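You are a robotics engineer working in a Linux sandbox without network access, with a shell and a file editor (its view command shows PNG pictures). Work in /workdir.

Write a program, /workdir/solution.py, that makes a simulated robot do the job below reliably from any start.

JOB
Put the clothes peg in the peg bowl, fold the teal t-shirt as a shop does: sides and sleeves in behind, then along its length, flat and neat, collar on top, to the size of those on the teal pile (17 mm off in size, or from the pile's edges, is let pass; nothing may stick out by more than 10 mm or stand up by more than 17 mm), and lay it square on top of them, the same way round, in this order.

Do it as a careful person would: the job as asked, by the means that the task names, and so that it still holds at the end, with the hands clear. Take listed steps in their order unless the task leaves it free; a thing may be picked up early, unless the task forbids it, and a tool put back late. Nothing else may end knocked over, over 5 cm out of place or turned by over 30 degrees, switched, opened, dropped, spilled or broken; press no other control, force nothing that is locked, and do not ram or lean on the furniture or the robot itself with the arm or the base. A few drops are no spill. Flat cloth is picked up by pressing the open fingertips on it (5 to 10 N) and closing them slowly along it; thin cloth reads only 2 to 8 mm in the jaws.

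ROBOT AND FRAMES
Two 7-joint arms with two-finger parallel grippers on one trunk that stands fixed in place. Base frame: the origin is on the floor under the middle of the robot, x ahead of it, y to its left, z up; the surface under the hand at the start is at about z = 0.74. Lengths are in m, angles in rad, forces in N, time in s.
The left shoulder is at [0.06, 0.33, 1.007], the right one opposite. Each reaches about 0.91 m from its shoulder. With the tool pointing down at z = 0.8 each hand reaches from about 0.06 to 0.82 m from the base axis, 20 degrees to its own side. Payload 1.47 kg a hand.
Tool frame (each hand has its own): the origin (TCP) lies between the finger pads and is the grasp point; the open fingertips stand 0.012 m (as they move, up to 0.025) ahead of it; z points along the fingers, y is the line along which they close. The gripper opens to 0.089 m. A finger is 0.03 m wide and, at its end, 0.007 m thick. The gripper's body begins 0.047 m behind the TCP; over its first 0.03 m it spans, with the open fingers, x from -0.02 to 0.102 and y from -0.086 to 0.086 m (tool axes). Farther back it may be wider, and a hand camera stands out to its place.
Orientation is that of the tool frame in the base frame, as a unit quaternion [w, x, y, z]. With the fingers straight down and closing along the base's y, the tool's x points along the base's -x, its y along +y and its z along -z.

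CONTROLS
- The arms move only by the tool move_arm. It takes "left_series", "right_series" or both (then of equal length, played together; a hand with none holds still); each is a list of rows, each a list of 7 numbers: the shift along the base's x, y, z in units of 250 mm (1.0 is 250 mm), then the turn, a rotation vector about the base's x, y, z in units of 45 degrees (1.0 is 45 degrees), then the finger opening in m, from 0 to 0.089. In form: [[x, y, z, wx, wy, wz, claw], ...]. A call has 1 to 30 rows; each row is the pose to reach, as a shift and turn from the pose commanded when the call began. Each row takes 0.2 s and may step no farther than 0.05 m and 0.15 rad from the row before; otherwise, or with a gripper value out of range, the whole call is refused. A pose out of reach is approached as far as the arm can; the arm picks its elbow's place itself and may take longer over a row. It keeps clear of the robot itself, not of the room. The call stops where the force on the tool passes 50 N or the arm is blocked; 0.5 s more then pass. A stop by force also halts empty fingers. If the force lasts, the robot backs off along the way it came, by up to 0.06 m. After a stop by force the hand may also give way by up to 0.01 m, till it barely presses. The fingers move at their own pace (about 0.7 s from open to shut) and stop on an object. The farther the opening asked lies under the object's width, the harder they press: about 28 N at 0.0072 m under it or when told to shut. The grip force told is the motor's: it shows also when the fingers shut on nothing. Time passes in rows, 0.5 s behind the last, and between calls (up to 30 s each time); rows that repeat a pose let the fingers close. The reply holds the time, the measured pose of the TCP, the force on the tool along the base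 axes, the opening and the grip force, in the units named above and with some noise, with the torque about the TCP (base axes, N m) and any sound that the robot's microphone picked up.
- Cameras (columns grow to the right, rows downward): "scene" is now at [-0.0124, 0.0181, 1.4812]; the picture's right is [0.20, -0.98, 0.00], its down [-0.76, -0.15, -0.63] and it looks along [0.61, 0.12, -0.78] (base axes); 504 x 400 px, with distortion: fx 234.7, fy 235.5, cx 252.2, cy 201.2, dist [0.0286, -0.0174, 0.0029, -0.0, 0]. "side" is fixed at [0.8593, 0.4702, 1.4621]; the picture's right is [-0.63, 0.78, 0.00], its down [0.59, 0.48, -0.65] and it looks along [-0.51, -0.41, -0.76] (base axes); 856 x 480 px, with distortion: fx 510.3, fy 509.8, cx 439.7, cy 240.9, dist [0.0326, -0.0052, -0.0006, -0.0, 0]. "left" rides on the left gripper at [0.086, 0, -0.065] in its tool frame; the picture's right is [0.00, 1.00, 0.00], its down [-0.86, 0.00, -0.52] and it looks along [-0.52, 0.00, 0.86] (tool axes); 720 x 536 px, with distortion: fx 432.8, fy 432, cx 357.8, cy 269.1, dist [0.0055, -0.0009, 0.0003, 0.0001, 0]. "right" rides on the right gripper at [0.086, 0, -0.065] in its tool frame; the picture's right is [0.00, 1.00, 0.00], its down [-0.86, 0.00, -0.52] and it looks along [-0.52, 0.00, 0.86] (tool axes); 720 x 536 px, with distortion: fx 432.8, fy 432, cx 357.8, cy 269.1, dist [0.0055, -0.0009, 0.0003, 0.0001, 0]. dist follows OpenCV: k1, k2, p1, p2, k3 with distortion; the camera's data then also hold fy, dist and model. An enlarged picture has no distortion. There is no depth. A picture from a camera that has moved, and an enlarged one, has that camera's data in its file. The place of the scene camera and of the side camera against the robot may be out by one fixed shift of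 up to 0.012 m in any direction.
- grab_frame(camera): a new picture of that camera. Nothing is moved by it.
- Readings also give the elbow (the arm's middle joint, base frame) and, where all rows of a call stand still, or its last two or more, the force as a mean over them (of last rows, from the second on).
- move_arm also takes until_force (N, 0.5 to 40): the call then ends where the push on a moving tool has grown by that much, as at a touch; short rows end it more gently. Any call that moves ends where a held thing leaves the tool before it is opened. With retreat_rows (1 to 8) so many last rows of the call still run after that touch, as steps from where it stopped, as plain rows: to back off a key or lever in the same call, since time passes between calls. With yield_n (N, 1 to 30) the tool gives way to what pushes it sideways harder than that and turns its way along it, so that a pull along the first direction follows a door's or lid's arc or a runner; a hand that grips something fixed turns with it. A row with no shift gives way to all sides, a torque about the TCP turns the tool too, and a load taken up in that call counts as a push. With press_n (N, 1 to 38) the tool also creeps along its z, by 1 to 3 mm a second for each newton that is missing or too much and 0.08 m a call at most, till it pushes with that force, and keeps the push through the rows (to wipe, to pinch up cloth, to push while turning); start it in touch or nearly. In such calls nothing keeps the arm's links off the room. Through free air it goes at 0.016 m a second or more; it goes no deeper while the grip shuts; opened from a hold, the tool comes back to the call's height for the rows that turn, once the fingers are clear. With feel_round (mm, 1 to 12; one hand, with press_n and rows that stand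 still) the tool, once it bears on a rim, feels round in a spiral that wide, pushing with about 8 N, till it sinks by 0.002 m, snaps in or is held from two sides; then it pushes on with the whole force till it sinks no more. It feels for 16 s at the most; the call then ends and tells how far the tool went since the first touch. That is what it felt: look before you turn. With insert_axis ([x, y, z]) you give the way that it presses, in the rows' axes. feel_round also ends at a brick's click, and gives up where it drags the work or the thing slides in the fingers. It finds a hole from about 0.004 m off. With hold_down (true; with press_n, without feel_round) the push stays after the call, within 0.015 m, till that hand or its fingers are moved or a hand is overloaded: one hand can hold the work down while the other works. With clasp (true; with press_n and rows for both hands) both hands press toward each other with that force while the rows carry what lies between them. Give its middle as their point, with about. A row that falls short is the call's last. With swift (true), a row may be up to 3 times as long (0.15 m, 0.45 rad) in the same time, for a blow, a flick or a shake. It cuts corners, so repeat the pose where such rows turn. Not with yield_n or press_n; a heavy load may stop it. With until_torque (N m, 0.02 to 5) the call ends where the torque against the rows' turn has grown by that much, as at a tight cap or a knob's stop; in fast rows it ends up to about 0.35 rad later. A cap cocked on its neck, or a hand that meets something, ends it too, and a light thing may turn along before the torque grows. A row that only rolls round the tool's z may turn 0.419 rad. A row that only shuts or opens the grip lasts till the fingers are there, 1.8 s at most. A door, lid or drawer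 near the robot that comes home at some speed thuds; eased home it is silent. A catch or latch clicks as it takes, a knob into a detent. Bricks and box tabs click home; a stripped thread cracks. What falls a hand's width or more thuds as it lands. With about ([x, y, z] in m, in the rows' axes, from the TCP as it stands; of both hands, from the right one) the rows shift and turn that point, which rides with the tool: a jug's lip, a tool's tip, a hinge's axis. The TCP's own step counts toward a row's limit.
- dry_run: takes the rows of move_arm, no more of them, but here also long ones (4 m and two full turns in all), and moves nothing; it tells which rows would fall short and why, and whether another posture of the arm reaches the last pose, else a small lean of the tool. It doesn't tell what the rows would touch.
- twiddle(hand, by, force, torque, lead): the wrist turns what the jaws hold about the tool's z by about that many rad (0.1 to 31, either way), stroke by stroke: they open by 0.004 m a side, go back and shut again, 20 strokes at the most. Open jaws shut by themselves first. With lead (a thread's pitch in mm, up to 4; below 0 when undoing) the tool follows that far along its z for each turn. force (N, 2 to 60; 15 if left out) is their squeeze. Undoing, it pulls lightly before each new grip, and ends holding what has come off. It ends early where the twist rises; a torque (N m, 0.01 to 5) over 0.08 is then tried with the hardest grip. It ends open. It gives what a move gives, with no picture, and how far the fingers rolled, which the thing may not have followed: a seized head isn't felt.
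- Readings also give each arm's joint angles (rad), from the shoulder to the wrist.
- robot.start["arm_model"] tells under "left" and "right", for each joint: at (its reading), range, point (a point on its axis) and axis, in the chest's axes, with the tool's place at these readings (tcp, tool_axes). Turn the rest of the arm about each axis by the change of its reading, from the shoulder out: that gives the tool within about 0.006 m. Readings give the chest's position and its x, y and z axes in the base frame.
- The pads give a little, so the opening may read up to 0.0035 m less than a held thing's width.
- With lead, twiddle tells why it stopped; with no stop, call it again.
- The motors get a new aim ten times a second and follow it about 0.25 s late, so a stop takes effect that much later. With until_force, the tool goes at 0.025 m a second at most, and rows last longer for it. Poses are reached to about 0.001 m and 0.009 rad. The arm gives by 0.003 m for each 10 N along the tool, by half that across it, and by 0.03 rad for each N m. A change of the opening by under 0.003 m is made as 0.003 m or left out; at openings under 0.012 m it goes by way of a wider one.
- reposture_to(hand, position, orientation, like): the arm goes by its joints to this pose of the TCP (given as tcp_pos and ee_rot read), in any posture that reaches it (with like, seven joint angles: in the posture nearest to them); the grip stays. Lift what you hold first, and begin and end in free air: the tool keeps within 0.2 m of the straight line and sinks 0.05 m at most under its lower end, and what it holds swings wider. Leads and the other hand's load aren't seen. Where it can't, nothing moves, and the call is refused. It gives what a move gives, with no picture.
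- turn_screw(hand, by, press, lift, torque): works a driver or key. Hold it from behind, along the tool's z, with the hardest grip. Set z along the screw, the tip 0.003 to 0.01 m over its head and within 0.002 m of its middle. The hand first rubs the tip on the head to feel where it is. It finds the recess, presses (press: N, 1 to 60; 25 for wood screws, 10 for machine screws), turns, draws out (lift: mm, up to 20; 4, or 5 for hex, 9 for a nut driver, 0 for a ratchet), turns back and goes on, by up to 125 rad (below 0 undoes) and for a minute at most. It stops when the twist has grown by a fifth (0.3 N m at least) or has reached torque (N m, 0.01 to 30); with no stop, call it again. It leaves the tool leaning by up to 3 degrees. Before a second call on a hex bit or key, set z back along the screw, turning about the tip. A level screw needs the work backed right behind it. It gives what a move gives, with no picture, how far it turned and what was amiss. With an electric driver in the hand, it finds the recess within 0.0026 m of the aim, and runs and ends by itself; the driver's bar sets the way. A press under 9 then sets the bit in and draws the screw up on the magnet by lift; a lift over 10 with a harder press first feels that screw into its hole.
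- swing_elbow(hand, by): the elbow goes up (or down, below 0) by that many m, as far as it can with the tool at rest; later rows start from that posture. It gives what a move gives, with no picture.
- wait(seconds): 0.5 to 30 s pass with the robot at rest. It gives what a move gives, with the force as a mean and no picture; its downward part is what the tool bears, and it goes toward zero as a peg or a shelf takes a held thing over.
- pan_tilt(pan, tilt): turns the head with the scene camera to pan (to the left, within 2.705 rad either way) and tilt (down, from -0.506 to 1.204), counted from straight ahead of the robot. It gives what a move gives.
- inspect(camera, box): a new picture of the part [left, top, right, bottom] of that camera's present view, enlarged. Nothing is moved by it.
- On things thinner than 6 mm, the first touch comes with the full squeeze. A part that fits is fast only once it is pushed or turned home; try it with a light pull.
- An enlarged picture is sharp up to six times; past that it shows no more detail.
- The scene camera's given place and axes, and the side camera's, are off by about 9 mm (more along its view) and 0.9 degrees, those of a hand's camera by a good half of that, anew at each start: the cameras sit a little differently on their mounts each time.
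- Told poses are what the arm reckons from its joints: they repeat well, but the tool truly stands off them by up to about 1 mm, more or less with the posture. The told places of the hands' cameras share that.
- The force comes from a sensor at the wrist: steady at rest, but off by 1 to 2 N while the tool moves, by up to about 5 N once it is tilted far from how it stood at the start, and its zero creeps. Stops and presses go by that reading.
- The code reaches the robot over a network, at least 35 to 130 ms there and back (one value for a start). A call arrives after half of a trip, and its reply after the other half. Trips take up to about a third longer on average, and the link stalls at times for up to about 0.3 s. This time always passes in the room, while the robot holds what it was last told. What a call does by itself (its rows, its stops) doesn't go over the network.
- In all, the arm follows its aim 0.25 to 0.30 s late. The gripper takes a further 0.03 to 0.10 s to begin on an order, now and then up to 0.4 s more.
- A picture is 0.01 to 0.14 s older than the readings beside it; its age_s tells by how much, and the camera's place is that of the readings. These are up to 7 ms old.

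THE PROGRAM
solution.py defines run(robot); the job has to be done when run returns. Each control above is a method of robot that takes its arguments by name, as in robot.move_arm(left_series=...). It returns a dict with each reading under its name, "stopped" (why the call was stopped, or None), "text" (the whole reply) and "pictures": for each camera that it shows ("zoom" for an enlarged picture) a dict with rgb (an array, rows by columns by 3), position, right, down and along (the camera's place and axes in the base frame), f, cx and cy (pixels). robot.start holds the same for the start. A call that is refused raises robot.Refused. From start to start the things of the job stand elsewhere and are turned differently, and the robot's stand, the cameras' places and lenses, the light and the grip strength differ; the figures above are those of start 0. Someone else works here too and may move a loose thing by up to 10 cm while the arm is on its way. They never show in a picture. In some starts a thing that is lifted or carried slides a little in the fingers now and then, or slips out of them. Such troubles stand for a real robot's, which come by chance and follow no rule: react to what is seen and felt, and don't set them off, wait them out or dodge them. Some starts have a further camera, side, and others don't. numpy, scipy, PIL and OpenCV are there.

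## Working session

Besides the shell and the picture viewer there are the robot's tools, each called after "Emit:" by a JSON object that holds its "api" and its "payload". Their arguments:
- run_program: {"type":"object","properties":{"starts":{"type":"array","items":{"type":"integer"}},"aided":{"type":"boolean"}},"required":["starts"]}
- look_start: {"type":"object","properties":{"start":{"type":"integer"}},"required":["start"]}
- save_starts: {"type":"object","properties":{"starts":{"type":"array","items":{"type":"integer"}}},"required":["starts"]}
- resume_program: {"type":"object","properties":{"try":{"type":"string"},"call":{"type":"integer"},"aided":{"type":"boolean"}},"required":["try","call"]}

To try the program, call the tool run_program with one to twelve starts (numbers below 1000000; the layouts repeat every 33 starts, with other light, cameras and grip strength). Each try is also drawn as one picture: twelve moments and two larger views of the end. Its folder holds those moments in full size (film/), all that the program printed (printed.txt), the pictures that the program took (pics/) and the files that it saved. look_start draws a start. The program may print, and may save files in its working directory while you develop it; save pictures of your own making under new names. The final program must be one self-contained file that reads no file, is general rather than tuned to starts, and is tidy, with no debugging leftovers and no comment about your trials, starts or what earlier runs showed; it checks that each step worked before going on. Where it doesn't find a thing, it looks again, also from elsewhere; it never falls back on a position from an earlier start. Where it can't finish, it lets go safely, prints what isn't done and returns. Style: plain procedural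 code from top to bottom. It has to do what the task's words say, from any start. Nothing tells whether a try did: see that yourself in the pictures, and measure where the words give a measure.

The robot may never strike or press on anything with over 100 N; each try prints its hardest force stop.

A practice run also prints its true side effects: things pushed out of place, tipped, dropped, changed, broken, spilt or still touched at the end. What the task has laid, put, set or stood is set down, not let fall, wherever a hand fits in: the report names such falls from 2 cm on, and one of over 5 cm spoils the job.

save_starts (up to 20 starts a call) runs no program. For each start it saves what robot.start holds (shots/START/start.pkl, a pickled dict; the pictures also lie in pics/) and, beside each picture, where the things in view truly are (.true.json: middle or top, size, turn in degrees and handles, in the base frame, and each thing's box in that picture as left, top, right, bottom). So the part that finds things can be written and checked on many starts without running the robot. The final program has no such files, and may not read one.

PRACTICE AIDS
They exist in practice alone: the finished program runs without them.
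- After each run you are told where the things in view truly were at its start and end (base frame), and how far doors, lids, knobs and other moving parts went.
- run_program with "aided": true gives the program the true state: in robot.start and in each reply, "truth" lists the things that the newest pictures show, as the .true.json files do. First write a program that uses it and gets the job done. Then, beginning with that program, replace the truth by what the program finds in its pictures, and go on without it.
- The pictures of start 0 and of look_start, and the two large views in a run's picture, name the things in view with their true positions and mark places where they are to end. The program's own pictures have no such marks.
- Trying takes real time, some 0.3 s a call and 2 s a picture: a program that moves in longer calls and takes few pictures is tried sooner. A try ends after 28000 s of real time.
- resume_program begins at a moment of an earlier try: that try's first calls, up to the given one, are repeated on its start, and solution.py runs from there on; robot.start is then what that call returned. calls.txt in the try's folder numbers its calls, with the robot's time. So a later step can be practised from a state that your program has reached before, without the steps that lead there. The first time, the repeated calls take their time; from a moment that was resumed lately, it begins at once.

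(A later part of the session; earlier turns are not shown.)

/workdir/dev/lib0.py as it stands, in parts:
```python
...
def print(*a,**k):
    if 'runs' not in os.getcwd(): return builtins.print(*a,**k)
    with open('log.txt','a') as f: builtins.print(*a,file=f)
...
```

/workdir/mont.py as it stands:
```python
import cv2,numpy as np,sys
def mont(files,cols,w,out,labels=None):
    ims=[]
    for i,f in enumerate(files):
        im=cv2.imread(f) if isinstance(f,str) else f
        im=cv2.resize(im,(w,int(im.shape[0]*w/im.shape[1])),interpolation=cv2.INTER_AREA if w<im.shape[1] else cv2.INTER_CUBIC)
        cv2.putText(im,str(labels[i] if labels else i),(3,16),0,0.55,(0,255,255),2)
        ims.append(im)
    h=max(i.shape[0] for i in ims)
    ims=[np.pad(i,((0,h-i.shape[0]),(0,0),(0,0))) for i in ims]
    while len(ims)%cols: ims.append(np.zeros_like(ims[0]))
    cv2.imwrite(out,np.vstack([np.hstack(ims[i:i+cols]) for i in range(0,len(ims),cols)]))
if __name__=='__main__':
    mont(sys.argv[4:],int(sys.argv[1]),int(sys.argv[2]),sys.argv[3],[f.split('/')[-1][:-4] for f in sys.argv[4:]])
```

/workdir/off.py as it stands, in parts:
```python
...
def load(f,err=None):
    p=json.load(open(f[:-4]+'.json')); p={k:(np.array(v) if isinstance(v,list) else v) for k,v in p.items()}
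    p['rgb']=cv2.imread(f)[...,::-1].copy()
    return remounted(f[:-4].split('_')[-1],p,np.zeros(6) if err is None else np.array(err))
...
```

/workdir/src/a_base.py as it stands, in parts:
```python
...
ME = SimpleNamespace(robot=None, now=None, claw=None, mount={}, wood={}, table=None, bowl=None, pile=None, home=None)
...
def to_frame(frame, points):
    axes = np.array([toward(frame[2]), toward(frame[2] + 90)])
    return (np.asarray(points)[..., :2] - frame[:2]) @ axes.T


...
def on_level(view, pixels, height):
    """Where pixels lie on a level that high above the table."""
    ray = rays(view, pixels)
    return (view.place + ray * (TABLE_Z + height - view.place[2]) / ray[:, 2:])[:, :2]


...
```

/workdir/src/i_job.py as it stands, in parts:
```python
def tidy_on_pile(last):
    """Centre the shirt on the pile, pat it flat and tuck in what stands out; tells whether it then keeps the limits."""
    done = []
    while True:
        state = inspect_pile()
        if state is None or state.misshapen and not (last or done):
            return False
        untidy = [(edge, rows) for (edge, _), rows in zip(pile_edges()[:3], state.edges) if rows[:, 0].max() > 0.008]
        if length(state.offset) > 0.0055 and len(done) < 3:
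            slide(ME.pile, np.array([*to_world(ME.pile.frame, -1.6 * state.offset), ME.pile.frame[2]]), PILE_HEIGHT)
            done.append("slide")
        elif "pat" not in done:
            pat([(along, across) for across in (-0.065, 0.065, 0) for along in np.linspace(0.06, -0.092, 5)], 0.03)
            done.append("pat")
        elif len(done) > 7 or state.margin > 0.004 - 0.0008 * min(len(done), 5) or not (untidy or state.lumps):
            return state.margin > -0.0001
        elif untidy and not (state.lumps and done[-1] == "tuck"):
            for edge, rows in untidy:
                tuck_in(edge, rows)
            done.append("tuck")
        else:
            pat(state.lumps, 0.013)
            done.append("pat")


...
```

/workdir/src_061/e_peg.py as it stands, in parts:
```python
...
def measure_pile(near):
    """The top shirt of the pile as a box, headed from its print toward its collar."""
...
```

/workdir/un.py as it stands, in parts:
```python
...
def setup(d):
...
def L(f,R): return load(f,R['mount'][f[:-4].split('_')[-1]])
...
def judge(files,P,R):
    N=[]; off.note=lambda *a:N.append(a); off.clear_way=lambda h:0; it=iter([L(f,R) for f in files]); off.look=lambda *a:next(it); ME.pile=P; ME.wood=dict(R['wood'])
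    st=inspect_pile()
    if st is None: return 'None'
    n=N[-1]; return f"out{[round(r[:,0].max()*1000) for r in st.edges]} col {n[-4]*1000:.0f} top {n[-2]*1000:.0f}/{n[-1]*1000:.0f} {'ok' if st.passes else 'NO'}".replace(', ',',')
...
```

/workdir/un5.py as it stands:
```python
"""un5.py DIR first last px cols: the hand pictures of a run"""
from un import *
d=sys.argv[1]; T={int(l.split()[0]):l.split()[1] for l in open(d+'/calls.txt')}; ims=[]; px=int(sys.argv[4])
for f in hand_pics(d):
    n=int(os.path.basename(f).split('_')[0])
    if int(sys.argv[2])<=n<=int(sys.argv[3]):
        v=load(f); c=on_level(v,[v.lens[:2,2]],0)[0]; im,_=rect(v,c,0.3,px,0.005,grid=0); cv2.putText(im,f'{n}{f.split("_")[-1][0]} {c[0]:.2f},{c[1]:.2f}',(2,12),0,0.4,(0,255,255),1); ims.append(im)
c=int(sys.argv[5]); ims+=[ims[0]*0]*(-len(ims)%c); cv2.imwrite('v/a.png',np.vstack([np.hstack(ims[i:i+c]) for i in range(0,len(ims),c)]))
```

```bash
cd /workdir; sed -i 's/return state.margin > -0.0001/return state.margin > 0/' src/i_job.py; dev/final.sh; cp solution.py final_062.py.txt; sed -n '/^def inspect_pile/,$p' solution.py
```

```text
undefined set()
lines 1689 long []
def inspect_pile():
    """How the shirt lies on the pile, seen from right above each edge; None if it is far from lying right.

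    The margin is by how much it keeps within the nearest of the job's limits.
    """
    hand = nearer_hand(ME.pile.frame[:2])
    clear_way(hand)
    views = [look(hand, to_world(edge, [-0.02, 0]), None, 0.38) for edge, _ in pile_edges()]
    charts = [plan_view(view, ME.pile.frame[:2], 0.22, 0.001, PILE_HEIGHT + 0.01) for view in views]
    surround = box(ME.pile.frame, ME.pile.size + 0.06)
    patch = find_print(plan_view(views[2], ME.pile.frame[:2], 0.22, 0.001, PILE_HEIGHT + 0.022), surround)
    if patch is None:
        return None
    patch = to_frame(ME.pile.frame, patch)
    collar = patch[:, 0].max() + PRINT_TO_COLLAR - ME.pile.size[0] / 2
    edges, surface = [overhang(chart, *edge) for chart, edge in zip(charts, pile_edges())], relief(matched(views))
    out, top, usual = np.array([rows[:, 0].max() for rows in edges]), surface[:, 0].max(), np.median(surface[:, 0])
    if max(*out, abs(collar), abs(patch[:, 1].mean())) > 0.04 or usual < 0.55 * SHIRT_THICKNESS:
        return None
    oversize = max(out[0] + out[1], out[2] + collar)
    bulge = max(out[side] - np.median(edges[side][:, 0]) for side in (0, 1))
    left, right, near = (np.percentile(rows[:, 0], 80) for rows in edges[:3])
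    return SimpleNamespace(edges=edges, lumps=lumps(surface), offset=np.array([collar - near - 0.004, left - right]) / 2,
                           misshapen=oversize > MAY_DIFFER + 0.002 or bulge > MAY_STICK_OUT + 0.002,
                           margin=min(MAY_DIFFER - max(oversize, -collar), MAY_STICK_OUT - max(*out, bulge),
                                      MAY_STAND_UP + min(usual, SHIRT_THICKNESS) - top))


def tidy_on_pile(last):
    """Centre the shirt on the pile, pat it flat and tuck in what stands out; tells whether it then keeps the limits."""
    done = []
    while True:
        state = inspect_pile()
        if state is None or state.misshapen and not (last or done):
            return False
        untidy = [(edge, rows) for (edge, _), rows in zip(pile_edges()[:3], state.edges) if rows[:, 0].max() > 0.008]
        if length(state.offset) > 0.0055 and len(done) < 3:
            slide(ME.pile, np.array([*to_world(ME.pile.frame, -1.6 * state.offset), ME.pile.frame[2]]), PILE_HEIGHT)
            done.append("slide")
        elif "pat" not in done:
            pat([(along, across) for across in (-0.065, 0.065, 0) for along in np.linspace(0.06, -0.092, 5)], 0.03)
            done.append("pat")
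        elif len(done) > 7 or state.margin > 0.004 - 0.0008 * min(len(done), 5) or not (untidy or state.lumps):
            return state.margin > 0
        elif untidy and not (state.lumps and done[-1] == "tuck"):
            for edge, rows in untidy:
                tuck_in(edge, rows)
            done.append("tuck")
        else:
            pat(state.lumps, 0.013)
            done.append("pat")


def take_off_pile():
    """Pinch the shirt that lies on the pile and trail it out on the table."""
    hand = nearer_hand(ME.pile.frame[:2])
    clear_way(hand)
    pinch_firmly(hand, to_world(ME.pile.frame, [0.07, 0.07]), ME.pile.frame[2] - 90, height=PILE_HEIGHT + 0.03)
    move({hand: [reaching(hand, tip_of(hand), 0.45, turn_of(hand))]})
    trail(hand, -1)


# ---------------------------------------------------------------- the job

def neat(folded, least, most):
    return np.all((least < folded.size) & (folded.size < most)) and folded.fill > 0.81


def fold_and_stack(last):
    """One attempt, from the shirt lying anyhow; tells whether it ends neat on the pile. The last one isn't broken off."""
    strip = fold_sides(*spread_shirt())
    if not (last or neat(strip, (0.39, 0.158), (0.46, 0.2))):
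        return False
    packet = turn_round(fold_length(strip))
    if not (last or neat(packet, (0.185, 0.165), (0.235, 0.2))):
        return False
    ME.pile.frame = measure_pile(ME.pile.frame[:2]).frame
    shift_pile(reach_cost, packet.outline)
    lay_on_pile(packet)
    if tidy_on_pile(last):
        return True
    if not last:
        take_off_pile()
    return False


def stack_shirt():
    while ME.now["time"] < GIVE_UP_AT:
        last = ME.now["time"] > LAST_ATTEMPT_AT
        try:
            if fold_and_stack(last):
                return
            if last:
                break
        except (Slipped, *SHAPELESS):
            set_down()
    raise Unfinished("the shirt does not lie neatly folded on the pile")


def put_pile_back():
    if ME.home is not None:
        push_pile(ME.home, NO_CLOTH)
        if length(ME.pile.frame[:2] - ME.home[:2]) > 0.04 or abs(wrap(ME.pile.frame[2] - ME.home[2])) > 20:
            raise Unfinished("the pile is not back in its place")


def do_job():
    survey()
    stow_peg()
    ME.pile = measure_pile(ME.pile.frame[:2])
    ME.home = ME.pile.frame
    stack_shirt()


def clear_hands():
    if ME.table is not None and any(map(holds, HANDS)):
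        set_down()
    for hand in HANDS:
        clear_way(hand)


def run(robot):
    begin(robot)
    for step in (do_job, clear_hands, put_pile_back, clear_hands):
        try:
            step()
        except (Unfinished, robot.Refused, *SHAPELESS) as reason:
            print("Not done:", reason)
```

Emit:
{"api": "run_program", "payload": {"starts": [234,235,238,240,242,245,247,248,251,253,254,263]}}

```text
start 234: the program ran to its end; ended at 4243 s after 2365 calls; force stops 1, the hardest at 50 N; side effects: smock on the floor; smock pile was pushed out of place; smock pile was pushed out of place; picture: runs/062_start234/film.png
truly, at the start (base frame, m): clothes peg middle [0.325, 0.102, 0.746], turned 24.0 degrees; peg bowl middle [0.348, -0.108, 0.763], turned -179.0 degrees; teal t-shirt middle [0.579, 0.292, 0.766], its own corners (two of the hem, then the upper outer ends) [[0.598, 0.293, 0.741], [0.544, 0.332, 0.741], [0.509, 0.356, 0.745], [0.669, 0.252, 0.741]], the middle of its top edge [0.532, 0.397, 0.741], 24% lying open; folded teal t-shirt middle [0.565, 0.041, 0.771], turned -74.0 degrees; folded teal t-shirt middle [0.574, 0.052, 0.75], turned -77.0 degrees
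truly, at the end (base frame, m): clothes peg middle [0.295, -0.123, 0.752], turned -103.0 degrees; peg bowl middle [0.294, -0.132, 0.763], turned 138.0 degrees; teal t-shirt middle [0.236, 0.405, 0.015], its own corners (two of the hem, then the upper outer ends) [[0.142, 0.418, 0.029], [0.198, 0.627, 0.009], [0.226, 0.555, 0.002], [0.393, 0.233, 0.002]], the middle of its top edge [0.21, 0.398, 0.003], 35% lying open
Not done: the shirt could not be spread flat

start 235: the program ran to its end; ended at 830 s after 455 calls; force stops 0; side effects: none; picture: runs/062_start235/film.png
truly, at the start (base frame, m): clothes peg middle [0.471, 0.173, 0.746], turned -159.0 degrees; peg bowl middle [0.399, -0.183, 0.763], turned -86.0 degrees; teal t-shirt middle [0.593, 0.287, 0.766], its own corners (two of the hem, then the upper outer ends) [[0.611, 0.281, 0.741], [0.574, 0.337, 0.741], [0.551, 0.372, 0.745], [0.662, 0.217, 0.741]], the middle of its top edge [0.587, 0.402, 0.741], 24% lying open; folded teal t-shirt middle [0.628, -0.036, 0.771], turned -83.0 degrees; folded teal t-shirt middle [0.64, -0.027, 0.75], turned -86.0 degrees
truly, at the end (base frame, m): clothes peg middle [0.395, -0.179, 0.752], turned 123.0 degrees; peg bowl middle [0.399, -0.183, 0.763], turned -86.0 degrees; teal t-shirt middle [0.608, -0.036, 0.795], its own corners (two of the hem, then the upper outer ends) [[0.708, 0.033, 0.787], [0.691, -0.041, 0.789], [0.657, -0.006, 0.797], [0.633, -0.04, 0.791]], the middle of its top edge [0.731, -0.022, 0.783], 27% lying open

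start 238: the program ran to its end; ended at 719 s after 386 calls; force stops 0; side effects: none; picture: runs/062_start238/film.png
truly, at the start (base frame, m): clothes peg middle [0.388, 0.111, 0.746], turned 165.0 degrees; peg bowl middle [0.377, -0.06, 0.763], turned -128.0 degrees; teal t-shirt middle [0.618, 0.4, 0.766], its own corners (two of the hem, then the upper outer ends) [[0.636, 0.395, 0.741], [0.599, 0.45, 0.741], [0.575, 0.485, 0.745], [0.688, 0.33, 0.741]], the middle of its top edge [0.612, 0.515, 0.741], 24% lying open; folded teal t-shirt middle [0.705, 0.047, 0.771], turned -116.0 degrees; folded teal t-shirt middle [0.713, 0.051, 0.75], turned -118.0 degrees
truly, at the end (base frame, m): clothes peg middle [0.372, -0.053, 0.752], turned 130.0 degrees; peg bowl middle [0.377, -0.06, 0.763], turned -128.0 degrees; teal t-shirt middle [0.692, 0.047, 0.796], its own corners (two of the hem, then the upper outer ends) [[0.802, 0.029, 0.783], [0.758, -0.016, 0.783], [0.741, 0.064, 0.807], [0.739, 0.033, 0.799]], the middle of its top edge [0.801, 0.002, 0.783], 26% lying open; tool pack middle [0.46, -0.775, 0.752], turned -2.0 degrees

start 240: the program ran to its end; ended at 1090 s after 584 calls; force stops 0; side effects: none; picture: runs/062_start240/film.png
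truly, at the start (base frame, m): clothes peg middle [0.412, 0.228, 0.746], turned 85.0 degrees; peg bowl middle [0.382, -0.043, 0.763], turned 11.0 degrees; teal t-shirt middle [0.612, 0.377, 0.766], its own corners (two of the hem, then the upper outer ends) [[0.631, 0.373, 0.741], [0.589, 0.425, 0.741], [0.562, 0.458, 0.745], [0.688, 0.314, 0.741]], the middle of its top edge [0.596, 0.491, 0.741], 24% lying open; folded teal t-shirt middle [0.671, 0.067, 0.771], turned -77.0 degrees; folded teal t-shirt middle [0.681, 0.08, 0.75], turned -79.0 degrees
truly, at the end (base frame, m): clothes peg middle [0.378, -0.04, 0.752], turned 130.0 degrees; peg bowl middle [0.382, -0.043, 0.763], turned 11.0 degrees; teal t-shirt middle [0.667, 0.07, 0.793], its own corners (two of the hem, then the upper outer ends) [[0.749, 0.135, 0.791], [0.788, 0.035, 0.787], [0.706, 0.1, 0.786], [0.712, 0.083, 0.803]], the middle of its top edge [0.78, 0.086, 0.783], 28% lying open; tool pack middle [0.46, -0.825, 0.752], turned -2.0 degrees

start 242: the program ran to its end; ended at 637 s after 360 calls; force stops 0; side effects: none; picture: runs/062_start242/film.png
truly, at the start (base frame, m): clothes peg middle [0.269, 0.038, 0.746], turned 121.0 degrees; peg bowl middle [0.28, -0.186, 0.763], turned 32.0 degrees; teal t-shirt middle [0.513, 0.265, 0.766], its own corners (two of the hem, then the upper outer ends) [[0.53, 0.256, 0.741], [0.504, 0.318, 0.741], [0.487, 0.357, 0.745], [0.569, 0.184, 0.741]], the middle of its top edge [0.528, 0.379, 0.741], 24% lying open; folded teal t-shirt middle [0.626, -0.078, 0.771], turned -108.0 degrees; folded teal t-shirt middle [0.635, -0.076, 0.75], turned -111.0 degrees
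truly, at the end (base frame, m): clothes peg middle [0.28, -0.186, 0.752], turned 113.0 degrees; peg bowl middle [0.28, -0.186, 0.763], turned 32.0 degrees; teal t-shirt middle [0.613, -0.076, 0.793], its own corners (two of the hem, then the upper outer ends) [[0.721, -0.077, 0.784], [0.705, -0.143, 0.786], [0.656, -0.044, 0.791], [0.626, -0.131, 0.801]], the middle of its top edge [0.721, -0.122, 0.788], 27% lying open

start 245: the program ran to its end; ended at 719 s after 407 calls; force stops 0; side effects: none; picture: runs/062_start245/film.png
truly, at the start (base frame, m): clothes peg middle [0.286, 0.172, 0.746], turned -144.0 degrees; peg bowl middle [0.286, -0.113, 0.763], turned -126.0 degrees; teal t-shirt middle [0.473, 0.4, 0.766], its own corners (two of the hem, then the upper outer ends) [[0.491, 0.398, 0.741], [0.445, 0.446, 0.741], [0.416, 0.476, 0.745], [0.554, 0.344, 0.741]], the middle of its top edge [0.446, 0.512, 0.741], 24% lying open; folded teal t-shirt middle [0.534, -0.013, 0.771], turned -118.0 degrees; folded teal t-shirt middle [0.543, -0.009, 0.75], turned -121.0 degrees
truly, at the end (base frame, m): clothes peg middle [0.278, -0.118, 0.752], turned -136.0 degrees; peg bowl middle [0.286, -0.113, 0.763], turned -126.0 degrees; teal t-shirt middle [0.526, -0.008, 0.795], its own corners (two of the hem, then the upper outer ends) [[0.634, -0.023, 0.789], [0.598, -0.062, 0.784], [0.575, -0.042, 0.8], [0.53, -0.011, 0.787]], the middle of its top edge [0.626, -0.061, 0.783], 25% lying open

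start 247: the program ran to its end; ended at 3335 s after 1761 calls; force stops 0; side effects: none; picture: runs/062_start247/film.png
truly, at the start (base frame, m): clothes peg middle [0.594, 0.16, 0.746], turned 130.0 degrees; peg bowl middle [0.456, 0.038, 0.763], turned -96.0 degrees; teal t-shirt middle [0.628, 0.399, 0.766], its own corners (two of the hem, then the upper outer ends) [[0.646, 0.393, 0.741], [0.609, 0.449, 0.741], [0.585, 0.483, 0.745], [0.698, 0.329, 0.741]], the middle of its top edge [0.622, 0.513, 0.741], 24% lying open; folded teal t-shirt middle [0.79, 0.01, 0.771], turned -75.0 degrees
truly, at the end (base frame, m): clothes peg middle [0.456, 0.038, 0.752], turned 143.0 degrees; peg bowl middle [0.456, 0.038, 0.763], turned -96.0 degrees; teal t-shirt middle [0.781, 0.006, 0.794], its own corners (two of the hem, then the upper outer ends) [[0.898, 0.065, 0.788], [0.892, 0.001, 0.79], [0.815, 0.043, 0.791], [0.803, 0.021, 0.793]], the middle of its top edge [0.881, 0.033, 0.795], 25% lying open

start 248: the program ran to its end; ended at 563 s after 329 calls; force stops 0; side effects: none; picture: runs/062_start248/film.png
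truly, at the start (base frame, m): clothes peg middle [0.338, 0.175, 0.746], turned -139.0 degrees; peg bowl middle [0.344, -0.081, 0.763], turned -94.0 degrees; teal t-shirt middle [0.571, 0.261, 0.766], its own corners (two of the hem, then the upper outer ends) [[0.587, 0.251, 0.741], [0.565, 0.314, 0.741], [0.551, 0.354, 0.745], [0.62, 0.175, 0.741]], the middle of its top edge [0.594, 0.373, 0.741], 23% lying open; folded teal t-shirt middle [0.625, -0.022, 0.771], turned -103.0 degrees; folded teal t-shirt middle [0.634, -0.023, 0.75], turned -106.0 degrees
truly, at the end (base frame, m): clothes peg middle [0.341, -0.083, 0.752], turned -139.0 degrees; peg bowl middle [0.344, -0.081, 0.763], turned -94.0 degrees; teal t-shirt middle [0.614, -0.015, 0.794], its own corners (two of the hem, then the upper outer ends) [[0.722, -0.017, 0.788], [0.683, -0.098, 0.783], [0.636, 0.02, 0.795], [0.617, -0.061, 0.801]], the middle of its top edge [0.727, -0.036, 0.784], 27% lying open

start 251: the program ran to its end; ended at 798 s after 404 calls; force stops 0; side effects: none; picture: runs/062_start251/film.png
truly, at the start (base frame, m): clothes peg middle [0.509, 0.198, 0.746], turned -177.0 degrees; peg bowl middle [0.498, -0.03, 0.763], turned 81.0 degrees; teal t-shirt middle [0.657, 0.331, 0.766], its own corners (two of the hem, then the upper outer ends) [[0.673, 0.321, 0.741], [0.651, 0.384, 0.741], [0.636, 0.423, 0.745], [0.709, 0.247, 0.741]], the middle of its top edge [0.678, 0.444, 0.741], 24% lying open; folded teal t-shirt middle [0.785, -0.087, 0.771], turned -106.0 degrees; folded teal t-shirt middle [0.795, -0.086, 0.75], turned -108.0 degrees
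truly, at the end (base frame, m): clothes peg middle [0.489, -0.035, 0.752], turned 139.0 degrees; peg bowl middle [0.493, -0.041, 0.763], turned 92.0 degrees; teal t-shirt middle [0.768, -0.08, 0.793], its own corners (two of the hem, then the upper outer ends) [[0.874, -0.083, 0.788], [0.853, -0.145, 0.786], [0.804, -0.041, 0.794], [0.787, -0.126, 0.798]], the middle of its top edge [0.88, -0.1, 0.785], 27% lying open

start 253: the program ran to its end; ended at 2798 s after 1464 calls; force stops 0; side effects: none; picture: runs/062_start253/film.png
truly, at the start (base frame, m): clothes peg middle [0.334, 0.274, 0.746], turned -164.0 degrees; peg bowl middle [0.263, 0.034, 0.763], turned 146.0 degrees; teal t-shirt middle [0.424, 0.444, 0.766], its own corners (two of the hem, then the upper outer ends) [[0.438, 0.432, 0.741], [0.425, 0.498, 0.741], [0.416, 0.539, 0.745], [0.462, 0.354, 0.741]], the middle of its top edge [0.461, 0.553, 0.741], 24% lying open; folded teal t-shirt middle [0.559, 0.137, 0.771], turned -122.0 degrees; folded teal t-shirt middle [0.568, 0.139, 0.75], turned -124.0 degrees
truly, at the end (base frame, m): clothes peg middle [0.257, 0.039, 0.752], turned 127.0 degrees; peg bowl middle [0.26, 0.035, 0.763], turned 149.0 degrees; teal t-shirt middle [0.542, 0.143, 0.794], its own corners (two of the hem, then the upper outer ends) [[0.657, 0.118, 0.785], [0.595, 0.055, 0.783], [0.526, 0.131, 0.792], [0.536, 0.097, 0.792]], the middle of its top edge [0.643, 0.084, 0.783], 27% lying open; tool pack middle [0.36, -0.725, 0.752], turned -2.0 degrees; wrapped clay block middle [0.295, -0.86, 0.759], turned -86.0 degrees

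start 254: the program ran to its end; ended at 782 s after 426 calls; force stops 0; side effects: none; picture: runs/062_start254/film.png
truly, at the start (base frame, m): clothes peg middle [0.333, 0.377, 0.746], turned -102.0 degrees; peg bowl middle [0.304, 0.243, 0.763], turned 107.0 degrees; teal t-shirt middle [0.484, 0.686, 0.766], its own corners (two of the hem, then the upper outer ends) [[0.503, 0.687, 0.741], [0.449, 0.727, 0.741], [0.415, 0.752, 0.745], [0.573, 0.643, 0.741]], the middle of its top edge [0.439, 0.792, 0.741], 24% lying open; folded teal t-shirt middle [0.574, 0.405, 0.771], turned -104.0 degrees; folded teal t-shirt middle [0.583, 0.405, 0.75], turned -106.0 degrees
truly, at the end (base frame, m): clothes peg middle [0.296, 0.247, 0.752], turned 161.0 degrees; peg bowl middle [0.304, 0.243, 0.763], turned 108.0 degrees; teal t-shirt middle [0.548, 0.412, 0.794], its own corners (two of the hem, then the upper outer ends) [[0.652, 0.404, 0.783], [0.618, 0.347, 0.784], [0.576, 0.392, 0.796], [0.589, 0.4, 0.806]], the middle of its top edge [0.657, 0.348, 0.783], 27% lying open; wrapped clay block middle [0.345, -0.61, 0.759], turned -86.0 degrees; tool pack middle [0.41, -0.475, 0.752], turned -2.0 degrees
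  return _methods._mean(a, axis=axis, dtype=dtype,
  ret = ret.dtype.type(ret / rcount)

start 263: the program ran to its end; ended at 1093 s after 598 calls; force stops 0; side effects: none; picture: runs/062_start263/film.png
truly, at the start (base frame, m): clothes peg middle [0.296, 0.089, 0.746], turned -149.0 degrees; peg bowl middle [0.3, -0.074, 0.763], turned -7.0 degrees; teal t-shirt middle [0.522, 0.266, 0.766], its own corners (two of the hem, then the upper outer ends) [[0.539, 0.258, 0.741], [0.51, 0.318, 0.741], [0.49, 0.355, 0.745], [0.582, 0.188, 0.741]], the middle of its top edge [0.53, 0.38, 0.741], 24% lying open; folded teal t-shirt middle [0.609, -0.064, 0.771], turned -59.0 degrees; folded teal t-shirt middle [0.615, -0.059, 0.75], turned -61.0 degrees
truly, at the end (base frame, m): clothes peg middle [0.3, -0.076, 0.752], turned -133.0 degrees; peg bowl middle [0.3, -0.074, 0.763], turned -7.0 degrees; teal t-shirt middle [0.596, -0.066, 0.794], its own corners (two of the hem, then the upper outer ends) [[0.664, 0.047, 0.782], [0.697, -0.047, 0.783], [0.583, -0.024, 0.795], [0.623, -0.104, 0.792]], the middle of its top edge [0.691, 0.0, 0.783], 27% lying open
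```

View /workdir/v/a.png

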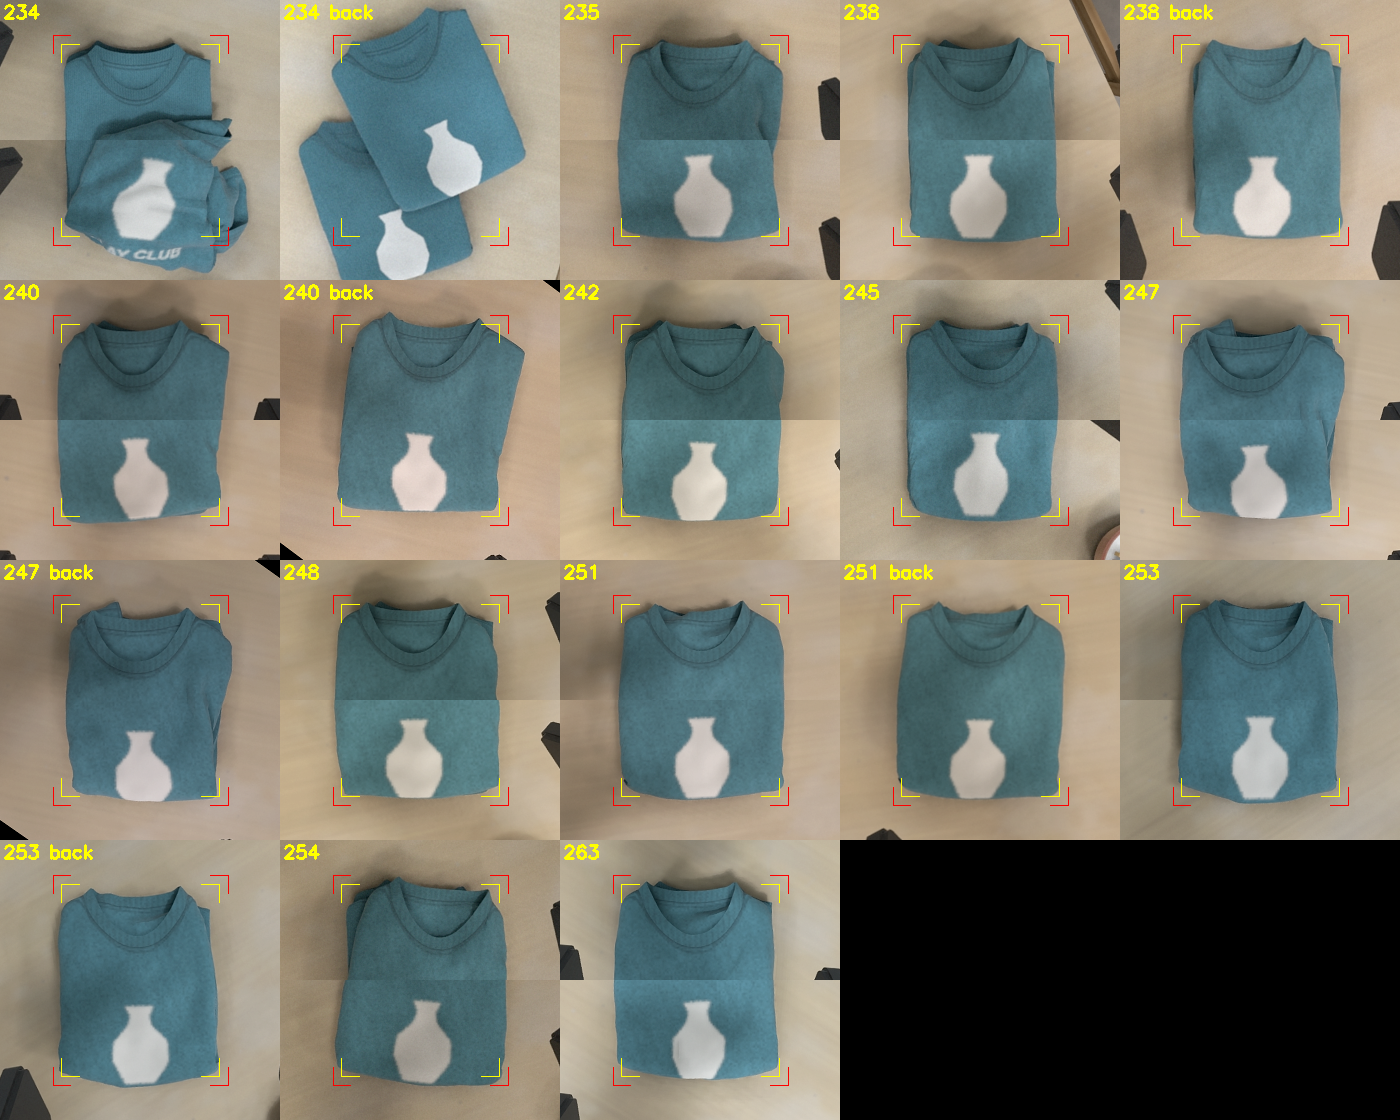

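```bash
cd /workdir; python3 un5.py runs/062_start234 225 760 150 10; grep -nE "^(29[0-9]|30[0-9]|31[0-9]) " runs/062_start234/calls.txt | cut -d: -f2 | awk '{printf "%s:%s:%s ",$1,$2,substr($4,1,4)}'; python3 - <<'EOF'
from un import *
import off
for d in sorted(glob.glob('runs/062_start*')):
    if d.endswith('234'): continue
    R=setup(d); pics=R['pics']; idx=[pics.index(f[0]) for f,_ in R['ins']]; first=idx[-1]
    while first-4 in idx: first-=4
    files,P0=R['ins'][-1]; ME.wood=dict(R['wood']); v=L(pics[first-1],R); off.look=lambda *a:v; off.clear_way=lambda h:0
    P=measure_pile(on_level(load(pics[first-1]),[v.lens[:2,2]],0)[0]); print('\n',d[-3:],np.round(to_frame(P0.frame,P.frame)*1000),np.round(P.size*1000),np.round(P0.size*1000),judge(files,P,R),end='')
EOF
```

```text
290:537.7:move 291:540.6:move 292:542.6:move 293:544.6:move 294:545.5:repo 295:546.9:move 296:549.8:move 297:551.8:move 298:553.8:move 299:554.7:repo 300:556.1:move 301:559.0:move 302:561.0:move 303:563.0:move 304:565.8:move 305:569.4:repo 306:572.2:move 307:573.5:repo 308:574.6:pan_ 309:574.6:grab 310:576.0:pan_ 311:576.0:grab 312:577.6:pan_ 313:577.7:grab 314:579.0:pan_ 315:579.1:grab 316:581.9:repo 317:583.5:move 318:586.4:move 319:588.3:move 
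 235 [-0. -1.] [217. 181.] [216. 182.] out[3,1,6,5] col 10 top 31/24 bulge 7 margin 0.8
 238 [-1. -1.] [218. 181.] [220. 180.] out[-3,-2,5,7] col 9 top 34/26 bulge 4 margin 2.7
 240 [-2.  0.] [220. 182.] [219. 181.] out[1,7,6,4] col 5 top 32/22 bulge 8 margin 2.3
 242 [-1. -0.] [219. 180.] [218. 181.] out[1,5,3,5] col 1 top 34/23 bulge 7 margin 3.4
 245 [-2. -1.] [218. 180.] [219. 180.] out[1,-3,4,5] col 12 top 36/26 bulge 2 margin 0.8
 247 [0. 1.] [219. 182.] [219. 184.] out[-2,5,1,5] col -4 top 34/25 bulge 9 margin 0.5
 248 [-3.  0.] [218. 182.] [219. 182.] out[5,-2,-1,5] col 6 top 32/25 bulge 3 margin 5.0
 251 [-0. -0.] [218. 180.] [218. 183.] out[3,3,4,3] col 6 top 31/24 bulge 3 margin 6.4
 253 [-0. -1.] [219. 180.] [218. 181.] out[3,-2,7,4] col 6 top 31/26 bulge 3 margin 2.5
 254 [-2. -0.] [224. 183.] [216. 183.] out[4,6,7,7] col 1 top 31/24 bulge 7 margin 3.1
 263 [-2.  1.] [217. 181.] [215. 182.] out[5,-2,1,5] col 4 top 31/22 bulge 2 margin 4.5
```

View /workdir/v/a.png

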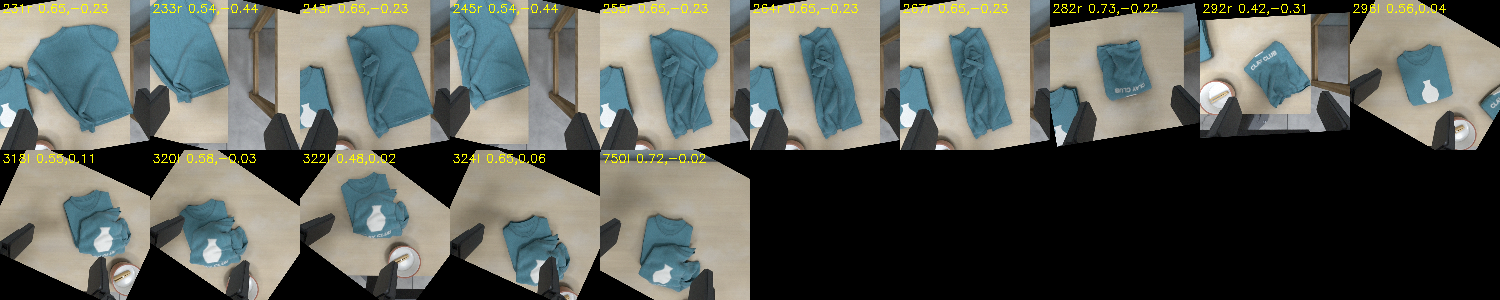

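```bash
cd /workdir && cmp solution.py final_062.py.txt && echo same && wc -l solution.py && python3 -m py_compile solution.py && echo compiles && ls runs/062_start234 && tail -40 runs/062_start234/printed.txt && grep -nE "open\(|np\.load|pickle|truth|imwrite|\.save\(" solution.py
```

```text
same
1689 solution.py
compiles
calls.txt
film
film.png
pics
printed.txt
solution.py
un.pkl
Not done: the shirt could not be spread flat
```

```bash
cd /workdir && cat un5.py && python3 un5.py runs/062_start234 750 2500 150 10; ls -la v/a.png; wc -l runs/062_start234/calls.txt
```

```text
"""un5.py DIR first last px cols: the hand pictures of a run"""
from un import *
d=sys.argv[1]; T={int(l.split()[0]):l.split()[1] for l in open(d+'/calls.txt')}; ims=[]; px=int(sys.argv[4])
for f in hand_pics(d):
    n=int(os.path.basename(f).split('_')[0])
    if int(sys.argv[2])<=n<=int(sys.argv[3]):
        v=load(f); c=on_level(v,[v.lens[:2,2]],0)[0]; im,_=rect(v,c,0.3,px,0.005,grid=0); cv2.putText(im,f'{n}{f.split("_")[-1][0]} {c[0]:.2f},{c[1]:.2f}',(2,12),0,0.4,(0,255,255),1); ims.append(im)
c=int(sys.argv[5]); ims+=[ims[0]*0]*(-len(ims)%c); cv2.imwrite('v/a.png',np.vstack([np.hstack(ims[i:i+c]) for i in range(0,len(ims),c)]))
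-rw-r--r-- 1 agent agent 3552079 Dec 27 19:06 v/a.png
2365 runs/062_start234/calls.txt
```

View /workdir/v/a.png

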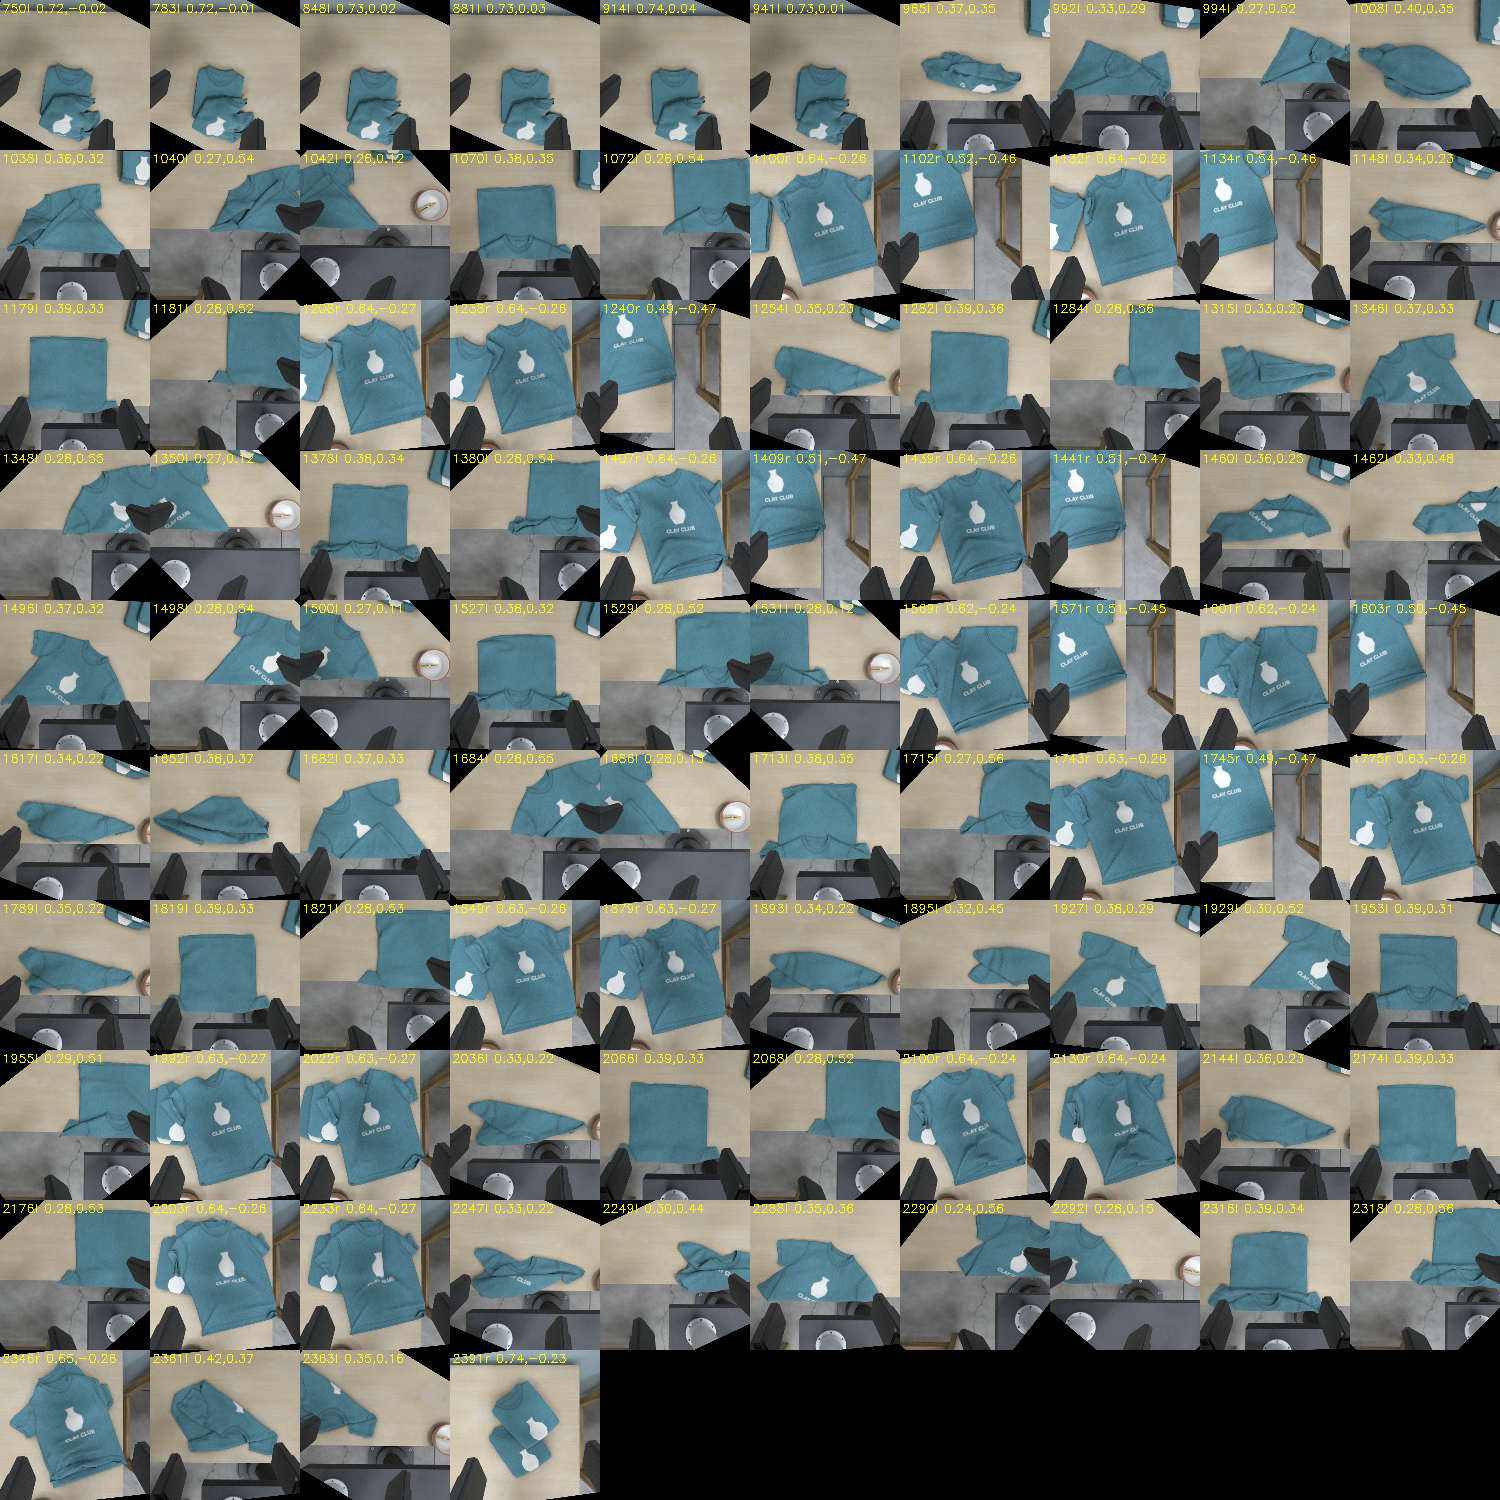

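View /workdir/runs/062_start234/film.png

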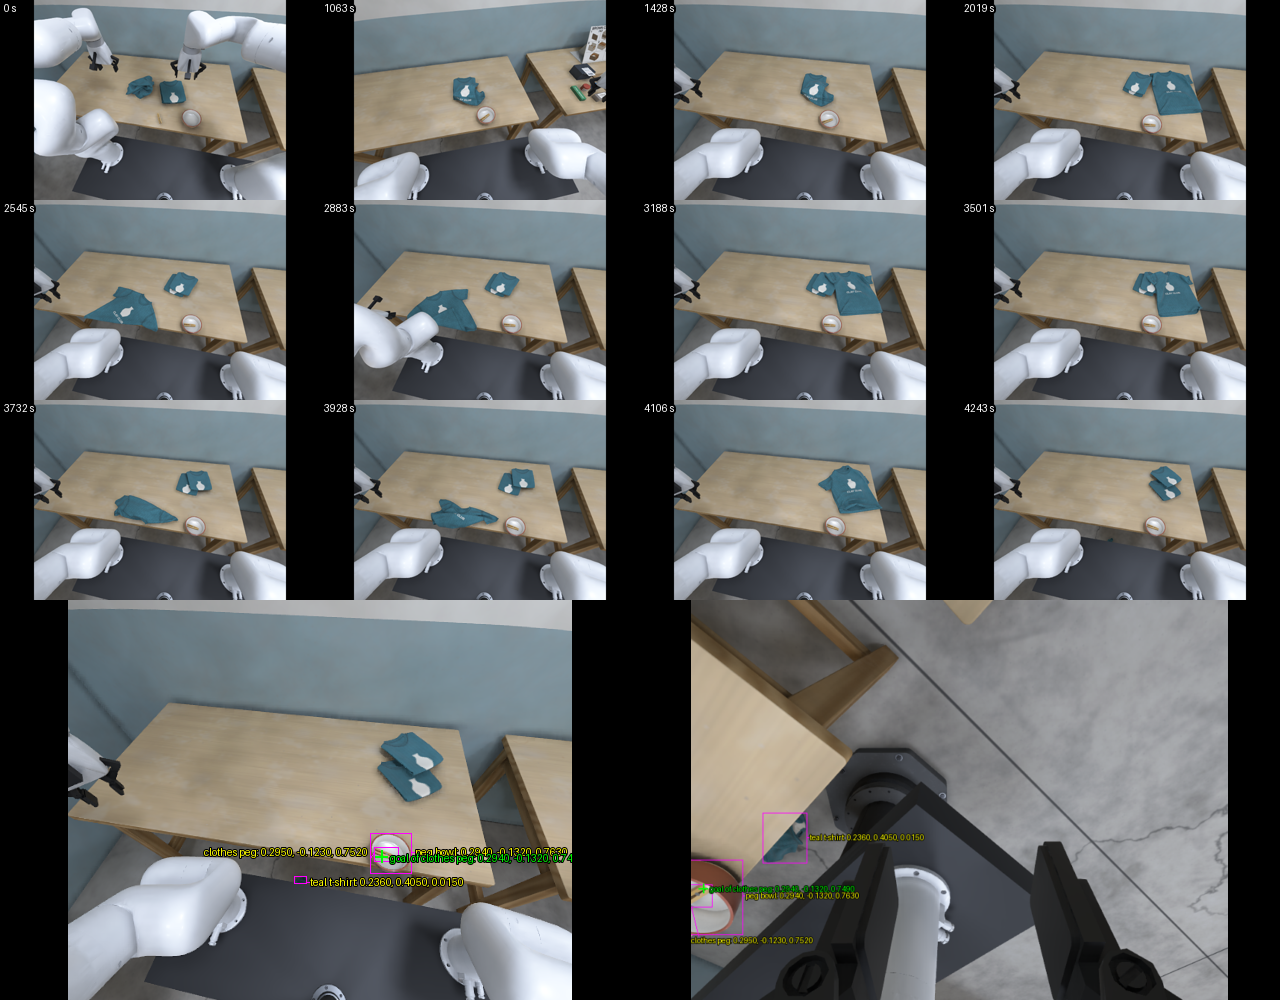

